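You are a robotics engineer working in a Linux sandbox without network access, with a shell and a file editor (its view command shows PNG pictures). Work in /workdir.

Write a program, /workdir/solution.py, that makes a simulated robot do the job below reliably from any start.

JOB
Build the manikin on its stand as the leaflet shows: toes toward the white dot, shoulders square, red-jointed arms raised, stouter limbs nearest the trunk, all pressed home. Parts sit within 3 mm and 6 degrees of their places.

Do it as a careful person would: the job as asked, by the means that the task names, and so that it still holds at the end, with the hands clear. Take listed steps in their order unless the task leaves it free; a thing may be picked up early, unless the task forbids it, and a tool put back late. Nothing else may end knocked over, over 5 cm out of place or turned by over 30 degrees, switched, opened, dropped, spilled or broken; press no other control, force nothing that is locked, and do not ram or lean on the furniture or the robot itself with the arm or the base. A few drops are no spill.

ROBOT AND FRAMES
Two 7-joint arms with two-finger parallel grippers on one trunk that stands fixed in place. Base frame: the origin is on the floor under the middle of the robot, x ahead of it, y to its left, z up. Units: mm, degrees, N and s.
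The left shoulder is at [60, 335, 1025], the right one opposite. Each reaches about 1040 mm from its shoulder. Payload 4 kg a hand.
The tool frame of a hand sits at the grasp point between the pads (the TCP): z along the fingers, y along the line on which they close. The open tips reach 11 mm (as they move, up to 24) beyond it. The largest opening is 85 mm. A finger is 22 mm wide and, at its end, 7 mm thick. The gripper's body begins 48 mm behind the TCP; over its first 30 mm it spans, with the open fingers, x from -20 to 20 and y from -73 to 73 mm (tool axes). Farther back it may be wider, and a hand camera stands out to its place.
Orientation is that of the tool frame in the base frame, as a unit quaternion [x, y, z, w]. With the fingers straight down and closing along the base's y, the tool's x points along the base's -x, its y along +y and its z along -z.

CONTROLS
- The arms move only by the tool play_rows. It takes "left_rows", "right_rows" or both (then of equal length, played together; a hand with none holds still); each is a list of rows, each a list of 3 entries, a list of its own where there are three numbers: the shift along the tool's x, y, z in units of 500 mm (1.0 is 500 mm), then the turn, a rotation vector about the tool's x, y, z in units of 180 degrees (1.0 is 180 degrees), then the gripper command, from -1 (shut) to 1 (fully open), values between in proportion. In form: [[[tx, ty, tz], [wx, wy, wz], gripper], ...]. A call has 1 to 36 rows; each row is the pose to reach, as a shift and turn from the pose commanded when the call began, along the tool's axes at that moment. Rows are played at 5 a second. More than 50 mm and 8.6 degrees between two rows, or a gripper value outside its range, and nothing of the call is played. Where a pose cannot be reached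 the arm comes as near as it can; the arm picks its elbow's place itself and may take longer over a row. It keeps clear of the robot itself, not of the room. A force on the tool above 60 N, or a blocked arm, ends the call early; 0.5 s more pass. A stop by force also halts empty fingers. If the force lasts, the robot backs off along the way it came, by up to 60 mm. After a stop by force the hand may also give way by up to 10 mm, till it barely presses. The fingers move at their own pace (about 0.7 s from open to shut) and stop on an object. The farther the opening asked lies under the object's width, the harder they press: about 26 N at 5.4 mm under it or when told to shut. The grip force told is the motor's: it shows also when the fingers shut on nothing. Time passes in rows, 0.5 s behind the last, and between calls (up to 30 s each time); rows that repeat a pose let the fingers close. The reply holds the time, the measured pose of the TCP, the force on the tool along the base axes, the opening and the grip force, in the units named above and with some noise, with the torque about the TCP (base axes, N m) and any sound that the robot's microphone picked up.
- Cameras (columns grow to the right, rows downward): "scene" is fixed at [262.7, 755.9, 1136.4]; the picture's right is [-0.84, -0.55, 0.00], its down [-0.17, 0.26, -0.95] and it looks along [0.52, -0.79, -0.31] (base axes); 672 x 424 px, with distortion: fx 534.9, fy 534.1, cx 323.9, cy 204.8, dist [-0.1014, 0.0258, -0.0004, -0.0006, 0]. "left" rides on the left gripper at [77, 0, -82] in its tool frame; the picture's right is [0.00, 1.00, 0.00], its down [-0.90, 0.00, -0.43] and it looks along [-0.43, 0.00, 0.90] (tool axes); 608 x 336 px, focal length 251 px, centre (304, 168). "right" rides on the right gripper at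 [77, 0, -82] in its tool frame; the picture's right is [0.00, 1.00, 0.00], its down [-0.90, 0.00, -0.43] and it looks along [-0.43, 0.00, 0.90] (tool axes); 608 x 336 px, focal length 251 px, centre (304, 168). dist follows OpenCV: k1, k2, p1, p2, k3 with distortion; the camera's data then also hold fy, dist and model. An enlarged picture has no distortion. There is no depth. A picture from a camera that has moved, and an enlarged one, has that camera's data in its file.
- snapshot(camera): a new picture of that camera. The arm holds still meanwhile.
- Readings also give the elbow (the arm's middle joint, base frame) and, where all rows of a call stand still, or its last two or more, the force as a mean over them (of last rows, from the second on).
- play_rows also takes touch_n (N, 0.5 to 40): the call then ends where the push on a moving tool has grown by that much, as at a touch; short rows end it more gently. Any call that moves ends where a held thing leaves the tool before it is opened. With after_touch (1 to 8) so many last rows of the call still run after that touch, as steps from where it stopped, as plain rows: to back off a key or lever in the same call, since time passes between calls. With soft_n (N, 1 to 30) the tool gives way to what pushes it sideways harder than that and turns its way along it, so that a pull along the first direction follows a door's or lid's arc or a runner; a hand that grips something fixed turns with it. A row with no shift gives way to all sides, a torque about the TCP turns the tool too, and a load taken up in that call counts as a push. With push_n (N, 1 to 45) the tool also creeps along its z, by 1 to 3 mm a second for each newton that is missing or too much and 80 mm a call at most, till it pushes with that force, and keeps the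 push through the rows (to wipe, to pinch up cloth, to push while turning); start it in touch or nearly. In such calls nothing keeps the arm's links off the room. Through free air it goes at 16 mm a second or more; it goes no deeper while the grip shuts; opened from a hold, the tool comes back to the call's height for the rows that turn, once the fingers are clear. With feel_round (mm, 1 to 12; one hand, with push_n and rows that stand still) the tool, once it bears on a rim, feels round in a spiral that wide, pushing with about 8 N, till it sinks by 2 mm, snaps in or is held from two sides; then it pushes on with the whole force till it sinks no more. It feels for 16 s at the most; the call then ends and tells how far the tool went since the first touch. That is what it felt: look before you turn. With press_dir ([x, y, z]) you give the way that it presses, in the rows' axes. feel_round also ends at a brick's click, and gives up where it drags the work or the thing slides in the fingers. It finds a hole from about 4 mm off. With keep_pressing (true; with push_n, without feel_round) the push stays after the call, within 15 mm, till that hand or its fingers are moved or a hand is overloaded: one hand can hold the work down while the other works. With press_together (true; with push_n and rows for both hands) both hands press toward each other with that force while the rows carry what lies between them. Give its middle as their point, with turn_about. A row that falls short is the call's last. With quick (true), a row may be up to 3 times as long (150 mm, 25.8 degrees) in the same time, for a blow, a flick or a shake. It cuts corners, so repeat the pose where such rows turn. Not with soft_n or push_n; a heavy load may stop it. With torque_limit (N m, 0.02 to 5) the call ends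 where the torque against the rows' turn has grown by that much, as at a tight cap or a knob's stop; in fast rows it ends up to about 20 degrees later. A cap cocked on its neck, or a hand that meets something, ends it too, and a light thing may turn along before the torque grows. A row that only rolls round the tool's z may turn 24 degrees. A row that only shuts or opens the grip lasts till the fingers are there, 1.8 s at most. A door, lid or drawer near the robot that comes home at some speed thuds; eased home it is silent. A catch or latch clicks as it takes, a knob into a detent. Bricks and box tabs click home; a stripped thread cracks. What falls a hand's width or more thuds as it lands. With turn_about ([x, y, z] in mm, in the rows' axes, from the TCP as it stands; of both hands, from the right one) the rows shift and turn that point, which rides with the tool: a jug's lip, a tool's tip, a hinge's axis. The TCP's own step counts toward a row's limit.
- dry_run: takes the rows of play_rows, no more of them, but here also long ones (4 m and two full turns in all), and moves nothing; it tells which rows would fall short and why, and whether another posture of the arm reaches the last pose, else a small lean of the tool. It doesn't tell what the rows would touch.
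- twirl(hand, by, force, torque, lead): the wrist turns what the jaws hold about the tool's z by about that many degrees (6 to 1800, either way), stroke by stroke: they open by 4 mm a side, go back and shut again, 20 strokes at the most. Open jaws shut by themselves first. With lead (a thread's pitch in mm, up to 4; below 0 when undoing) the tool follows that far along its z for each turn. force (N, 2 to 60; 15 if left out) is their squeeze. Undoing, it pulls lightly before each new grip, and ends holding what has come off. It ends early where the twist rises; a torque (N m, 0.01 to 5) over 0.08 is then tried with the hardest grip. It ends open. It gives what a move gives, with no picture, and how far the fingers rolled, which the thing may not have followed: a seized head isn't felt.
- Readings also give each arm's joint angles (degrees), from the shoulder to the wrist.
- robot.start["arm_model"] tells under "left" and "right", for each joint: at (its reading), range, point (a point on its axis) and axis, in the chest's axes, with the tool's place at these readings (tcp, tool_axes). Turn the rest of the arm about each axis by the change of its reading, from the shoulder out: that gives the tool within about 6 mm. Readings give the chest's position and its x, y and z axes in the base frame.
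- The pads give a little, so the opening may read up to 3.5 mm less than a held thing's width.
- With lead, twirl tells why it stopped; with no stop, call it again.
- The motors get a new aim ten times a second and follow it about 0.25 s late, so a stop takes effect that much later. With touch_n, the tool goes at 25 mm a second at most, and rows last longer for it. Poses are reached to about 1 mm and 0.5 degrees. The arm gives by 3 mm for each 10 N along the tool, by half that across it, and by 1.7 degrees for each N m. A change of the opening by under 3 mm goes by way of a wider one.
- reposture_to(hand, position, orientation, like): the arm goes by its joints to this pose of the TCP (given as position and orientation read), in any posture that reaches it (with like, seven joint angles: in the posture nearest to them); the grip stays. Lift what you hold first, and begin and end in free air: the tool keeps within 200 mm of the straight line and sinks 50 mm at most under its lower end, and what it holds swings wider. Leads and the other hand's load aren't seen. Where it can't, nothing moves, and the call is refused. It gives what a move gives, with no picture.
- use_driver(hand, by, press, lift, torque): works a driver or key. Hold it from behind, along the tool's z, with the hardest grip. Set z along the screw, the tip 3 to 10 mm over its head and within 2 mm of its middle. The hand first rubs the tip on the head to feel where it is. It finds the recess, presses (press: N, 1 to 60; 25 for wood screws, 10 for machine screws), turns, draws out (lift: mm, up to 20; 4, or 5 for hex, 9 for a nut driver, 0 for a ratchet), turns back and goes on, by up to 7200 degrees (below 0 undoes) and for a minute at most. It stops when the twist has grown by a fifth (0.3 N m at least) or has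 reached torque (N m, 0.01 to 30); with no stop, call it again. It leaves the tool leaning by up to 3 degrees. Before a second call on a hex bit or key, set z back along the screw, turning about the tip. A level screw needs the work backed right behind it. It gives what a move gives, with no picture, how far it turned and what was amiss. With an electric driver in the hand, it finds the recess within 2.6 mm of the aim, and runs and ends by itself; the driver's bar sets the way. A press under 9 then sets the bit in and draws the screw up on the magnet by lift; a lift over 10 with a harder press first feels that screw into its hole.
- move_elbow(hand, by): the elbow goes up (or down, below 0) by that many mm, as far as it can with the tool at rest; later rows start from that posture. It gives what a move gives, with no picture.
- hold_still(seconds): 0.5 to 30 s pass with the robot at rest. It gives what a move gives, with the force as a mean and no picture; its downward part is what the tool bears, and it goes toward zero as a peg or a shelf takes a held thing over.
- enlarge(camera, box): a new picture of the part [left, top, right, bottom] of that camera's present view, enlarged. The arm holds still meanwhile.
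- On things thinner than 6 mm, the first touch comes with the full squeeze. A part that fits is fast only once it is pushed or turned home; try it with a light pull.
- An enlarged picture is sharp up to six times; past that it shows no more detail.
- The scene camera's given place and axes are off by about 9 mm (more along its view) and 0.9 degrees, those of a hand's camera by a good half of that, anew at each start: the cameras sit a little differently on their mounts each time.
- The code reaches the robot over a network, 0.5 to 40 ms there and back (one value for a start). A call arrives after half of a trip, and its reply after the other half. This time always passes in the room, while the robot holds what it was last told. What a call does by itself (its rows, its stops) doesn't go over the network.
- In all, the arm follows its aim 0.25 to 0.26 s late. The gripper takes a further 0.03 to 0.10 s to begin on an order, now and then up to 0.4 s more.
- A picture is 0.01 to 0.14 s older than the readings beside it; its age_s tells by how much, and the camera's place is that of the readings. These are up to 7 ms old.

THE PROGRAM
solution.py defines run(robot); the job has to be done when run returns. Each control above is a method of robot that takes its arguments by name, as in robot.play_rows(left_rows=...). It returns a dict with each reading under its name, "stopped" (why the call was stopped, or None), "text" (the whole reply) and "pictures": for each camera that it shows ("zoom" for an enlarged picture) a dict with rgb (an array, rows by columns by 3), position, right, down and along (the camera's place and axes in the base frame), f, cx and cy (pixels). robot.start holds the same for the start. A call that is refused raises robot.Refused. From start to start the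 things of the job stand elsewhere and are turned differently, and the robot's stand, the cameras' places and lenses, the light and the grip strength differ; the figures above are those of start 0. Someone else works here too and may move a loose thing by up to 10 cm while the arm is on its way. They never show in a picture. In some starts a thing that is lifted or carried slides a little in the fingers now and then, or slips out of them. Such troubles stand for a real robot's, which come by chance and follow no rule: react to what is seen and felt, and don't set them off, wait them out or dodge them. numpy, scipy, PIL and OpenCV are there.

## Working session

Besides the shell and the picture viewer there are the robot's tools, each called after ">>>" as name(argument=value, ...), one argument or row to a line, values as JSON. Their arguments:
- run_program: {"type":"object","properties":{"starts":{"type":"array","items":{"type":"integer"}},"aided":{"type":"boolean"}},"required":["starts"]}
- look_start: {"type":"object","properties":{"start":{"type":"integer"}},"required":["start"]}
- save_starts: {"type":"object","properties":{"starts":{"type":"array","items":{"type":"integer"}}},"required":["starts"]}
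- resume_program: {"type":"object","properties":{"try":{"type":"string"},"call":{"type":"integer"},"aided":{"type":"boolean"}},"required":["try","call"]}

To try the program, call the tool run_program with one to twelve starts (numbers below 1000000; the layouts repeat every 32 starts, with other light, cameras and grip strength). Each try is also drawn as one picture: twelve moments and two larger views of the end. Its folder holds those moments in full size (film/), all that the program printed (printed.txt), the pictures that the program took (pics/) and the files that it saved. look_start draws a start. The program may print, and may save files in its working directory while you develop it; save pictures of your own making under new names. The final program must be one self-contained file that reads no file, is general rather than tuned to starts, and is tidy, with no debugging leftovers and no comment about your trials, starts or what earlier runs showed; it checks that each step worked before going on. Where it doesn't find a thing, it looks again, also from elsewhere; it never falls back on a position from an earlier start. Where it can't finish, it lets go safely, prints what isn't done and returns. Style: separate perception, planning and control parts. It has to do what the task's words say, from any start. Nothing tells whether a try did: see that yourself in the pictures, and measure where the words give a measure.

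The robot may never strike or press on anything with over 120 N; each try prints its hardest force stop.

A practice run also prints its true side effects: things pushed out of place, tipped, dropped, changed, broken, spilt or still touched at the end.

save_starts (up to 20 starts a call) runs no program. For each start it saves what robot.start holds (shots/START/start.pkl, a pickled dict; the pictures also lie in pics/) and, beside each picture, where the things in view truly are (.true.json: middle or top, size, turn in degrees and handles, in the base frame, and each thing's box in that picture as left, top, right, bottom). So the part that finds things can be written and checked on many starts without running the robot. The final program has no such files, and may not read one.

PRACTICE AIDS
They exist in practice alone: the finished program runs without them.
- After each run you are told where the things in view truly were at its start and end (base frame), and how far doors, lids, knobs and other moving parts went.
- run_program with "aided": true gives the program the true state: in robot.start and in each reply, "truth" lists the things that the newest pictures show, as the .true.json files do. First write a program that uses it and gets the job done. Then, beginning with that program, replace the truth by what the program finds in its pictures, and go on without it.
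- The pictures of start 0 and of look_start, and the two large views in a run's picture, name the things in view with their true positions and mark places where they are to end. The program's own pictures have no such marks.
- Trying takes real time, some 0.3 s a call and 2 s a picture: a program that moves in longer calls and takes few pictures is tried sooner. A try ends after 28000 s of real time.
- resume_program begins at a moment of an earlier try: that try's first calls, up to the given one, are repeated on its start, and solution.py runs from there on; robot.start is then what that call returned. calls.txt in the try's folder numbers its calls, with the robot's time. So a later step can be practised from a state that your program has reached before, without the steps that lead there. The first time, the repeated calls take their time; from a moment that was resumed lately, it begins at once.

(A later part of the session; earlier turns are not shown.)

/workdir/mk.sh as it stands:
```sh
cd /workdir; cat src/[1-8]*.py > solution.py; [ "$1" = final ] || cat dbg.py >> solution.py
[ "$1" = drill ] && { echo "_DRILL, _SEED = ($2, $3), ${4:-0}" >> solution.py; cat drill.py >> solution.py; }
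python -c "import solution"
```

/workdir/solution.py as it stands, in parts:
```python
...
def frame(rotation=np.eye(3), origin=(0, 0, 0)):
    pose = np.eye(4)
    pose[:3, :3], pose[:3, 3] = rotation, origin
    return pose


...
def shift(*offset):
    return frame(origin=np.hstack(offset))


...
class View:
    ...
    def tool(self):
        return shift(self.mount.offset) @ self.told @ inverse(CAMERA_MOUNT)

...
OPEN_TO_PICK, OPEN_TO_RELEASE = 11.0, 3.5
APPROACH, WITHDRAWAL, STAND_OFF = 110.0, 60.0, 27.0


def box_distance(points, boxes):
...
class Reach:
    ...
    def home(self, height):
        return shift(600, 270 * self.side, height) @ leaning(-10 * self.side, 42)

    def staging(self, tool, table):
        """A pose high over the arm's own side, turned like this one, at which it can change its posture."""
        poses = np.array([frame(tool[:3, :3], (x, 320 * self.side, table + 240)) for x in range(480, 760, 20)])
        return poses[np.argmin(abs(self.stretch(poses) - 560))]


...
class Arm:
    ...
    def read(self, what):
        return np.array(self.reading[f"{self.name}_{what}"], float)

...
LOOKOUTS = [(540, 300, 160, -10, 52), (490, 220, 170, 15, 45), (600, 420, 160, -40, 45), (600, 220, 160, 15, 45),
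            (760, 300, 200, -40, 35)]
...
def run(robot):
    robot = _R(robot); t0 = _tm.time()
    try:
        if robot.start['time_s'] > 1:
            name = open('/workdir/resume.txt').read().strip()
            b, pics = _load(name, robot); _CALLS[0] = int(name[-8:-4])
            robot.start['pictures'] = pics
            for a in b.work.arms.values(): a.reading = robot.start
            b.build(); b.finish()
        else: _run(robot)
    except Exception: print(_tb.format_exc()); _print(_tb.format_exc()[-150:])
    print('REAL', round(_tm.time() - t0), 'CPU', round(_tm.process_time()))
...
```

```bash
cd /workdir; cat src/6_job.py
```

```text
# ============================================================================= job

# For the left hand: heading, lean, distance, the stand's angles above and aside in the picture, and roll.
CALIBRATION_VIEWS = [(-26, 40, 290, 0, 0, 0), (-20, 62, 260, 0, 0, 0), (-50, 45, 220, -5, 0, 0), (-26, 45, 230, 0, 0, 45),
                     (-26, 45, 230, 0, 0, -45), (10, 36, 200, -5, 0, 0), (-25, 50, 300, 13, 34, 0)]
# For the left hand, where it looks over the table from: x, y, height above the table, heading and lean.
LOOKOUTS = [(540, 300, 160, -10, 52), (490, 220, 170, 15, 45), (600, 420, 160, -40, 45), (600, 220, 160, 15, 45),
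            (760, 300, 200, -40, 35)]
PATIENCE = 8


class Workplace:
    """The arms, and what they have seen of the things on the table."""

    def __init__(self, robot):
        self.arms = {name: Arm(robot, name) for name in SIDES}
        self.figure, self.ground, self.loose = None, None, []

    @property
    def bodies(self):
        return self.figure.bodies + self.loose

    @property
    def hands(self):
        arms = self.arms.values()
        return [fingers(arm.pose, arm.width) for arm in arms] + [arm.load for arm in arms if arm.held]

    @property
    def reaches(self):
        return {name: arm.reach for name, arm in self.arms.items()}

    def other(self, arm):
        return next(other for other in self.arms.values() if other is not arm)

    def look(self, points, margin=12.0):
        return [view for view in (arm.zoom(points, margin) for arm in self.arms.values()) if view]

    def travel(self, arm, pose, *onward):
        """Takes a clear way to the pose, in a posture in which the arm can go on through the onward poses."""
        def way_to(goal):
            return route(arm.reach, arm.pose, goal, arm.width if arm.held else arm.opening, self.bodies, self.ground, arm.held)

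        way = way_to(pose)
        if not arm.can_follow(way + list(onward)):
            retreat = way_to(arm.reach.staging(arm.pose, self.ground.table))
            arm.follow(retreat if arm.can_follow(retreat) else way_to(at_height(arm.pose, self.ground.table + 200)))
            for like in arm.joints.postures([pose, *onward][-1]):
                arm.reposture(arm.reach.staging(pose, self.ground.table), like)
                way = way_to(pose)
                if arm.can_follow(way + list(onward)):
                    break
            else:
                raise Setback(f"the {arm.name} arm finds no posture for its way")
        arm.go(*way)

    def watch(self, arm, point, busy=()):
        arm.opening = 0 if arm.held else 20
        self.travel(arm, watching_pose(arm.reach, point, self.ground.table, busy))

    def lookout(self, arm, index, table):
        x, y, height, heading, lean = LOOKOUTS[index]
        return shift(x, y * arm.reach.side, table + height) @ leaning(heading * arm.reach.side, lean)

    def tour(self):
        """Takes both hands from lookout to lookout, and yields the number of each."""
        for index in range(len(LOOKOUTS)):
            for arm in self.arms.values():
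                arm.opening = 0 if arm.held else 20
                self.travel(arm, self.lookout(arm, index, self.ground.table))
            yield index

    def sight_stand(self, arm, table):
        """Looks at the stand from all round; gives the views in which it was found, each with the stand as seen."""
        side, sightings = arm.reach.side, []
        spots = (spot_stand(looking.snapshot(), table) for looking in (arm, self.other(arm)))
        middle = next((spot for spot in spots if spot is not None), None)
        for heading, lean, distance, above, aside, roll in CALIBRATION_VIEWS if middle is not None else ():
            pose = looking_at(middle, heading * side, lean, distance, above, aside * side, roll)
            if arm.can_follow([pose]):
                arm.go(pose)
                view = arm.zoom(middle + STAND_RADIUS * np.array([[1, 0, 0], [-1, 0, 0], [0, 1, 0], [0, -1, 0]]), 22)
                found = find_stand(view, middle, self.hands)
                if not found.good:
                    break
                sightings.append((view, found.body))
        arm.go(self.lookout(arm, 0, table))
        return sightings

    def set_up(self):
        """Measures the cameras' mounts and the table's height on the stand."""
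        for arm in self.arms.values():
            pose = self.lookout(arm, 0, USUAL_TABLE_HEIGHT)
            if not any(arm.reposture(pose, like) for like in arm.joints.postures(pose)):
                arm.go(pose)
        sightings = [self.sight_stand(arm, USUAL_TABLE_HEIGHT) for arm in self.arms.values()]
        if min(map(len, sightings)) < 5:
            raise Setback("the stand was not seen from all round")
        mounts = [arm.mount for arm in self.arms.values()]
        stand, misfit = calibrate(sightings[0] + sightings[1], mounts)
        if misfit > 1.5:
            for arm in self.arms.values():
                arm.mount = Mount()
            raise Setback("the views of the stand disagree")
        self.figure, self.ground = Figure(stand), Ground(stand.pose[2, 3] - STAND_HEIGHT, stand)

    def find_figure(self):
        """Finds the stand, with what is built on it, where it was or anywhere else; gives whether it did."""
        whole = joined(self.figure.bodies)
        guesses = [whole.pose]
        for arm in self.arms.values():
            middle = spot_stand(arm.snapshot(), self.ground.table)
            view = None if middle is None else arm.zoom(middle, 80)
            if view:
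                pose = levelled(find_stand(view, middle, self.hands).body.pose)
                pose[2, 3] = whole.pose[2, 3]
                if all(abs(step_of(inverse(guess) @ pose)).max() > 3 for guess in guesses):
                    guesses.append(pose)
        bodies = [Body(whole.kind, pose) for pose in guesses]
        found = max((fit(body, self.look(body.points), [2, 2, 0, 0, 0, 2], self.hands) for body in bodies), key=lambda found: found.support)
        if found.good:
            self.figure.move(levelled(found.body.pose) @ inverse(whole.pose))
        return found.good

    def wanted(self):
        """How many parts of each kind the figure lacks that are neither seen nor held."""
        wanted = Counter({kind: len(places) for kind, places in self.figure.open_steps()})
        return wanted - Counter(body.kind for body in self.loose + [arm.held for arm in self.arms.values() if arm.held])

    def recognise(self, view, former):
        """Adds those of the parts that stood on pegs before which the view shows there still."""
        for body in [body for body in former if view.shows(view.project(body.points)).all()]:
            found = fit(body, [view], [0.7, 0.7, 0.1, 0, 0, 2 * (body.kind.period > 0)], self.bodies + self.hands)
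            if found.support > 0.8:
                former.remove(body)
                self.loose.append(found.body)

    def scan(self, arm, former):
        """Adds the parts that the arm sees standing on their pegs; gives the spots where it sees other wood."""
        ground, hands, unexplained = self.ground, self.hands, []
        spots = [patch.spot for patch in patches(arm.snapshot(), ground, self.bodies + hands)
                 if 555 < patch.spot[0] < 1010 and -90 < patch.spot[1] * arm.reach.side < 590]
        while spots:
            first = min(spots, key=lambda spot: abs(spot[1]))
            group = [spot for spot in spots if abs(spot[0] - first[0]) < 50 and abs(spot[1] - first[1]) < 130]
            spots = [spot for spot in spots if not any(spot is member for member in group)]
            view = arm.zoom(group, 42)
            if view is None:
                continue
            self.recognise(view, former)
            for patch in patches(view, ground, self.bodies + hands):
                if min(np.linalg.norm(patch.spot - spot) for spot in group) < 20:
                    body = find_standing(view, patch, list(self.wanted()), ground, self.bodies + hands) if patch.whole else None
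                    if body and (not ground.pegs or ground.on_peg(body)):
                        self.loose.append(body)
                    else:
                        unexplained.append(patch.spot)
        return unexplained

    def study(self, arm, spot):
        """Looks at a spot from all round, and adds the parts that lie there."""
        views = []
        for pose in studying_poses(arm.reach, spot, self.other(arm).pose, self.bodies, self.ground):
            way = route(arm.reach, arm.pose, pose, arm.opening, self.bodies, self.ground, arm.held)
            if arm.can_follow(way):
                arm.go(*way)
                views.append(arm.zoom(spot, 50))
        while len(views) > 1 and self.wanted() and (body := find_fallen(views, spot, list(self.wanted()), self.ground, self.bodies)):
            self.loose.append(body)

    def survey(self):
        """Looks over the table anew, from as many places as it takes to find all the parts that the figure lacks.

        Spots at the table's wooden edge and toward the leaflet, which shows drawn parts, are studied last."""
        ground, spots, studied = self.ground, [], []
        former = [body for body in self.loose if ground.on_peg(body)]
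        for index in self.tour():
            if index == 0:
                mats = [mat for arm in self.arms.values() for mat in find_mats(arm.snapshot(), ground.table)
                        if mat.centre[1] * arm.reach.side > 0]
                ground.mats, self.loose = mats if len(mats) >= len(ground.mats) else ground.mats, []
            spots += [spot for arm in self.arms.values() for spot in self.scan(arm, former)]
            for spot in sorted(spots, key=lambda spot: abs(spot[0] - 730)):
                due = 568 < spot[0] < 925 or index == len(LOOKOUTS) - 1
                if due and self.wanted() and all(np.linalg.norm(spot - other) > 20 for other in studied):
                    studied.append(spot)
                    self.study(self.arms["left" if spot[1] > 0 else "right"], spot)
            if not self.wanted():
                break
        if not ground.pegs:
            ground.pegs = [Body(PEG, body.pose) for body in self.loose if body.upright]


class Builder:
    """Builds the figure part by part."""

    def __init__(self, robot):
        self.work = Workplace(robot)
        self.unpressed, self.reseated = set(), Counter()
        self.begun = self.retried = False

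    # ----- measuring

    def see_part(self, arm, part):
        """Measures anew the pose of a part that is to be gripped."""
        work, kind = self.work, part.kind
        view = arm.zoom(part.points)
        spread = [2, 2, 0.1, 0, 0, max(kind.turn_per_mm, 3 * (kind.period > 0 or not part.upright))]
        others = [body for body in work.bodies if body is not part] + work.hands
        found = fit(part, [view] if view else [], spread, others)
        if not found.good:
            raise Setback(f"the {kind.name} is not where it was")
        part.pose = found.body.pose

    def see_bearers(self, view, place):
        """Measures where the figure stands, by what is to bear the part; gives whether the view shows enough of that."""
        figure = self.work.figure
        bearers = figure.bearers(place)
        whole, others = joined(bearers), [body for body in figure.bodies if body not in bearers] + self.work.hands
        found = fit(whole, [view] if view else [], [0.8, 0.8, 0.1, 0, 0, 0], others, wide=figure.stand not in bearers)
        if found.good:
            figure.move(shift((found.body.centre - whole.centre) * (1, 1, 0)))
        elif sum(map(len, found.hits)) > 30:
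            raise Setback("the figure is not where it was")
        return found.good

    def see_held(self, arm, views):
        """Measures how the part lies in the fingers; it may have slid far, and a hand that isn't gripped flat may roll."""
        load, jaws, found = arm.load, arm.pose[:3, 1], None
        ahead = unit(np.cross(jaws, load.pose[:3, 2]))
        about = frame(np.column_stack([ahead, jaws, np.cross(ahead, jaws)]), apply(load.pose, (0, *GRIP_POINTS[load.kind][0])))
        others = self.work.figure.bodies + self.work.hands[:2]
        flat = load.kind is HAND and abs(jaws @ load.pose[:3, 1]) > 0.98
        spin = 0.7 if flat else load.kind.turn_per_mm
        tries = [(0, [1, 0.5, 1, 3, 1, spin]), (0, [2.5, 0.7, 2.5, 4, 5, 2 * spin]), (0, [5, 1, 5, 4, 14, 3 * spin])]
        tries += [(roll, [2, 0.7, 2, 3, 3, 2 * spin]) for roll in (-60, 60) if load.kind is HAND and not flat]
        for roll, spread in tries:
            looser = fit(Body(load.kind, load.pose @ turn("z", roll)), views, spread, others, about)
            if found is None or looser.support > found.support + 0.06:
                found = looser
            if found.support > 0.87:
                break
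        if not found.good:
            raise Setback(f"the {load.kind.name} is not seen in the fingers")
        arm.held = Body(load.kind, inverse(arm.pose) @ found.body.pose)

    def aim(self, arm, place):
        """Measures the pin and the held part against each other, with the arm's own camera and the other one's."""
        figure, watcher = self.work.figure, self.work.other(arm)
        seat, bearers = figure.seat(place)[:3, 3], figure.bearers(place)
        points = np.vstack([arm.load.points, seat - 25 * UP, seat + 10 * UP])
        own, aside = arm.zoom(points), watcher.zoom(points)
        seen = self.see_bearers(own, place)
        others = [body for body in figure.bodies if body not in bearers] + self.work.hands
        seen_aside = aside is not None and register(aside, joined(bearers), others)
        if not (seen or seen_aside):
            raise Setback("the figure is not to be seen")
        self.see_held(arm, [own, aside] if seen_aside else [own])

    def examine(self, place, kind, views):
        """Notes what the views show at a place: whether a part is there, how it is turned, and whether it stands proud."""
        figure = self.work.figure
        seat, known = figure.seat(place), figure.parts.get(place)
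        part, doubt = known or Body(kind, shift(2 * UP) @ seat), 1 if known else 2
        others = [body for body in figure.bodies if body is not part] + self.work.hands
        found = fit(part, views, [0.8, 0.8, 1.3 * doubt, 0.3, 0.3, 2 * doubt ** 2 * kind.turn_per_mm], others)
        gap = found.body.pose[2, 3] - seat[2, 3]
        if found.good:
            if gap > 2.5 or not known:
                self.unpressed.add(place)
            figure.put(place, kind, figure.twist(found.body), max(gap, 0) * (place in self.unpressed))
        elif known and found.hits and found.support < 0.4:
            del figure.parts[place]

    def inspect(self):
        """Looks the figure over from the bottom up, also at the next free pins, on which a slipped part may have dropped."""
        work, figure, watched = self.work, self.work.figure, -np.inf
        for kind, height, across in LEAFLET:
            places = [(x, height) for x in across]
            for place in places:
                if not figure.bearers(place):
                    figure.parts.pop(place, None)
            next_up = [free for _, frees in figure.open_steps()[:1] for free in frees]
            places = [place for place in places if figure.bearers(place) and (place in figure.parts or place in next_up)]
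            if places and height > watched + 30:
                watched = height + 60
                for arm in work.arms.values():
                    work.watch(arm, apply(figure.stand.pose, watched * UP))
            views = work.look(np.vstack([apply(figure.seat(place), kind.points) for place in places])) if places else []
            for place in places:
                self.examine(place, kind, views)

    # ----- handling

    def prepare(self, arm, tools, goal):
        """Sends the other arm to watch the goal from where it is in the way of none of the tool's poses."""
        arm.reach.shunned += tools
        busy = [tool @ shift(0, 0, -distance) for tool in tools for distance in (0, APPROACH)]
        self.work.watch(self.work.other(arm), goal[:3, 3] + 15 * UP, busy)

    def take(self, arm, move):
        """Closes in on a part, measuring it on the way, and grips it."""
        part, grasp = move.part, move.grasp
        part.pose, arm.opening = move.taken, grasp.width + OPEN_TO_PICK
        for distance in (APPROACH, 45):
            self.work.travel(arm, part.pose @ grasp.tool @ shift(0, 0, -distance), part.pose @ grasp.tool)
            self.see_part(arm, part)
        tool = part.pose @ grasp.tool
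        arm.go(*[tool @ shift(0, 0, -distance) for distance in (35, 20, 5, 0)], touch_n=6)
        arm.settle(tool, (1, 0.4, 1))
        arm.grip(part.kind, grasp)

    def pick(self, arm, move):
        self.take(arm, move)
        self.work.loose.remove(move.part)
        self.begun, self.retried = True, False
        arm.go(shift(25 * UP) @ arm.pose, step=10)

    def mount(self, arm, place, goal):
        """Brings the held part to its place, where its pose is to be about goal, and presses it home."""
        work, figure, kind = self.work, self.work.figure, arm.held.kind
        spin = frame((inverse(figure.seat(place)) @ goal)[:3, :3])
        lift = (21 if kind is HIP else 14) * UP

        def at_seat():
            return figure.seat(place) @ spin @ inverse(arm.held.pose)

        back = -unit(at_seat()[:3, 2] * (1, 1, 0))
        work.travel(arm, shift(lift + APPROACH * back + 30 * UP) @ at_seat(), at_seat())
        self.see_bearers(work.other(arm).zoom([goal[:3, 3] - 25 * UP, goal[:3, 3] + 10 * UP], 25), place)
        for _ in range(3):
            work.travel(arm, stand_off(shift(lift) @ at_seat(), arm.width, arm.held, work.bodies, work.ground))
            self.aim(arm, place)
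            turned = np.linalg.norm(step_of(inverse(arm.pose) @ at_seat())[3:])
            if turned > 30 or clearance(at_seat(), gripper_boxes(arm.width), figure.bodies, work.ground) < -0.5:
                raise Setback(f"the {kind.name} has slid too far in the fingers")
            arm.go(shift(lift) @ at_seat(), step=15)
            insertion = Insertion(arm, at_seat())
            if insertion.find_pin():
                return self.leave(arm, place, kind, insertion.home)
            arm.go(shift(lift) @ at_seat(), step=5)
        raise Setback(f"the {kind.name} does not find its pin")

    def leave(self, arm, place, kind, home):
        """Lets go of a part on its pin, and looks at how it sits."""
        figure = self.work.figure
        figure.put(place, kind)
        self.unpressed.add(place)
        arm.let_go()
        if home or arm.snaps > 0:
            self.unpressed.remove(place)
        arm.withdraw()
        self.examine(place, kind, self.work.look(figure.parts[place].points))
        if place not in figure.parts:
            raise Setback(f"the {kind.name} is not seen at its place")

    def reseat(self, place):
        """Grips a part that lies loose on its pin, turns it square and presses it home."""
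        work, figure = self.work, self.work.figure
        seat, part = figure.seat(place), figure.parts[place]
        self.reseated[place] += 1
        move = plan_move(work.reaches, Body(part.kind, part.pose), [seat], [body for body in work.bodies if body is not part], work.ground)
        if move is None:
            return
        arm, grasp, move.part = work.arms[move.hand], move.grasp, part
        self.prepare(arm, [move.taken @ grasp.tool], seat)
        self.take(arm, move)
        twist = figure.twist(part) if abs(figure.twist(part)) > 4 and part.kind is not HIP else 0
        way = [part.pose @ turn("z", angle) @ grasp.tool for angle in np.linspace(0, -twist, int(abs(twist) / 3) + 2)[1:]]
        try:
            arm.go(*way)
            insertion = Insertion(arm, shift((seat[2, 3] - part.pose[2, 3]) * UP) @ way[-1], again=True)
            insertion.press()
        except Setback:
            arm.let_go()
            raise
        self.leave(arm, place, part.kind, insertion.home)
        if twist:
            raise Setback(f"the stand may have turned with the {part.kind.name}")

    def set_down(self, arm, pose):
        """Lowers the held part till it touches, at about that pose, and lets go."""
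        tool = pose @ inverse(arm.held.pose)
        self.work.travel(arm, shift(30 * UP) @ tool, tool)
        rest = arm.force
        arm.follow([shift(-10 * UP) @ tool], step=2.5, touch_n=1.5)
        arm.unload(rest)
        arm.let_go()
        arm.set_fingers(arm.opening + 4)
        arm.withdraw()

    def put_away(self, arm):
        """Sets the held part down on free ground: upright if that can be done."""
        work, kind = self.work, arm.held.kind
        grasp, spot = Grasp(inverse(arm.held.pose), arm.width), free_spot(arm.reach.side, work.bodies, work.ground)
        poses = (plan_leaving(arm.reach, grasp, kind.set_down(held, spot) @ alike(kind), work.bodies, work.ground)[1]
                 for held, _ in ways_to_set_down(kind))
        hanging = kind.set_down(leaning(0, 30) @ frame(arm.held.pose[:3, :3]), spot)
        self.set_down(arm, next((pose for pose in poses if pose is not None), hanging))

    def carry_on(self, arm):
        """Mounts the part that the arm still holds after a setback, or else puts it away."""
        work, kind = self.work, arm.held.kind
        grasp = Grasp(inverse(arm.held.pose), arm.width)
        options = [(*plan_leaving(arm.reach, grasp, work.figure.seat(place) @ alike(kind), work.bodies, work.ground), place)
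                   for due, places in work.figure.open_steps()[:1] if due is kind for place in places]
        _, goal, place = min(options, key=lambda option: option[0], default=(0, None, None))
        if goal is None or self.retried:
            self.put_away(arm)
            raise Setback(f"the {kind.name} was put down to be taken anew")
        self.retried = True
        self.prepare(arm, [goal @ grasp.tool], goal)
        self.mount(arm, place, goal)

    def add_part(self, kind, places):
        work = self.work
        parts = [body for body in work.loose if body.kind is kind]
        if not parts:
            raise Setback(f"no {kind.name} is to be seen")
        seats = [work.figure.seat(place) for place in places]
        move, index = plan_step(work.reaches, parts, seats, work.bodies, work.ground)
        move = move or plan_relay(work.reaches, parts[0], seats, work.bodies, work.ground)
        move = move or plan_rescue(work.reaches, parts[0], work.bodies, work.ground)
        if move is None:
            raise Setback(f"no {kind.name} can be taken")
        arm = work.arms[move.hand]
        self.prepare(arm, [move.taken @ move.grasp.tool, move.left @ move.grasp.tool], seats[index or 0])
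        self.pick(arm, move)
        if index is None:
            self.set_down(arm, move.left)
            raise Setback(f"the {kind.name} was laid out for a better grasp")
        self.mount(arm, places[index], move.left)

    # ----- the order of the work

    def next_task(self):
        """What is to be done next, as a method and its arguments; None if nothing is."""
        tasks = [(self.carry_on, arm) for arm in self.work.arms.values() if arm.held]
        tasks += [(self.reseat, place) for place in self.work.figure.parts if place in self.unpressed and self.reseated[place] < 3]
        tasks += [(self.add_part, *step) for step in self.work.figure.open_steps()]
        return tasks[0] if tasks else None

    def take_stock(self):
        """Takes the hands out of the work and looks at everything anew."""
        work = self.work
        if work.figure is None:
            work.set_up()
        for arm in work.arms.values():
            if arm.pose[0, 3] > 560:
                arm.follow([shift(20 * UP) @ arm.pose if arm.held else arm.pose @ shift(0, 0, -40)], step=8)
        if not any(work.find_figure() for _ in work.tour()):
            raise Setback("the stand is not to be seen")
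        if self.begun:
            self.inspect()
        if work.figure.open_steps():
            work.survey()

    def build(self):
        """Adds part after part.  After a setback, and at the end, it looks at everything anew."""
        setbacks = 0
        for _ in range(5 * PATIENCE):
            try:
                self.take_stock()
                if not self.next_task():
                    return
                while task := self.next_task():
                    self.perform(*task)
                    setbacks = 0
            except Setback as setback:
                print(f"Looking again: {setback}.")
                setbacks += 1
                if setbacks > PATIENCE:
                    return

    def perform(self, method, *arguments):
        method(*arguments)
        for arm in self.work.arms.values():
            arm.reach.shunned = []

    def finish(self):
        """Lets go of what is held, takes the hands clear, and tells what isn't done."""
        work = self.work
        if work.figure is None:
            print("Not done: the stand was not found.")
            return
        faults = [f"one {kind.name} is not mounted" for kind, places in work.figure.open_steps() for _ in places]
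        faults += [f"one {part.kind.name} is not square and home" for place, part in work.figure.parts.items()
                   if place in self.unpressed or abs(work.figure.twist(part)) > 6]
        for arm in work.arms.values():
            try:
                if arm.held:
                    self.put_away(arm)
                work.travel(arm, work.lookout(arm, 0, work.ground.table + 60))
            except Setback as setback:
                faults.append(str(setback))
        print("Not done: " + "; ".join(faults) + "." if faults else "The manikin is built.")


def run(robot):
    builder = Builder(robot)
    builder.build()
    builder.finish()
```

```bash
cd /workdir; cp src/* src_v30/; rmdir src_v29
find runs -name 'fit[0-9]*.pkl' -delete -o -name 'fit[0-9]*.jpg' -delete -o -name 'state[0-9]*.pkl' -delete; du -sh runs
cat > ed.py <<'E'
def sub(f, a, b):
    p = '/workdir/' + (f if f.endswith('.py') else [x for x in __import__('glob').glob('src/*.py', root_dir='/workdir') if x[4] == f][0])
    s = open(p).read(); assert s.count(a) == 1, (f, s.count(a), a); open(p, 'w').write(s.replace(a, b))
def cut(f, a, z, b):
    p = '/workdir/' + (f if f.endswith('.py') else [x for x in __import__('glob').glob('src/*.py', root_dir='/workdir') if x[4] == f][0])
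    s = open(p).read(); assert s.count(a) == 1, (f, s.count(a), a); i = s.index(a); j = s.index(z, i); open(p, 'w').write(s[:i] + b + s[j:])
E
python - <<'E'
from ed import *
sub('4', '''    def staging(self, tool, table):
        """A pose high over the arm's own side, turned like this one, at which it can change its posture."""
        poses = np.array([frame(tool[:3, :3], (x, 320 * self.side, table + 240)) for x in range(480, 760, 20)])
''', '''    def staging(self, tool, table, laden):
        """A pose high over the arm's own side, turned like this one, at which it can change its posture."""
        poses = np.array([frame(tool[:3, :3], (x, 320 * self.side, table + 240)) for x in range(OVER_TABLE if laden else 480, 760, 20)])
''')
sub('4', "shift(600, 270 * self.side, height)", "shift(OVER_TABLE, 270 * self.side, height)")
sub('4', "APPROACH, WITHDRAWAL, STAND_OFF = 110.0, 60.0, 27.0\n", "APPROACH, WITHDRAWAL, STAND_OFF = 110.0, 60.0, 27.0\nOVER_TABLE = 640  # held parts are kept beyond this x, well within the table's near edge\n")
sub('6', "arm.reach.staging(arm.pose, self.ground.table))", "arm.reach.staging(arm.pose, self.ground.table, arm.held))")
sub('6', "arm.reach.staging(pose, self.ground.table), like)", "arm.reach.staging(pose, self.ground.table, arm.held), like)")
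sub('6', '''        x, y, height, heading, lean = LOOKOUTS[index]
''', '''        x, y, height, heading, lean = LOOKOUTS[index]
        if arm.held and x < OVER_TABLE:
            x, lean = OVER_TABLE, 38
''')
E
sh mk.sh; tail -5 solution.py
```

```text
190M	runs
            for a in b.work.arms.values(): a.reading = robot.start
            b.build(); b.finish()
        else: _run(robot)
    except Exception: print(_tb.format_exc()); _print(_tb.format_exc()[-150:])
    print('REAL', round(_tm.time() - t0), 'CPU', round(_tm.process_time()))
```

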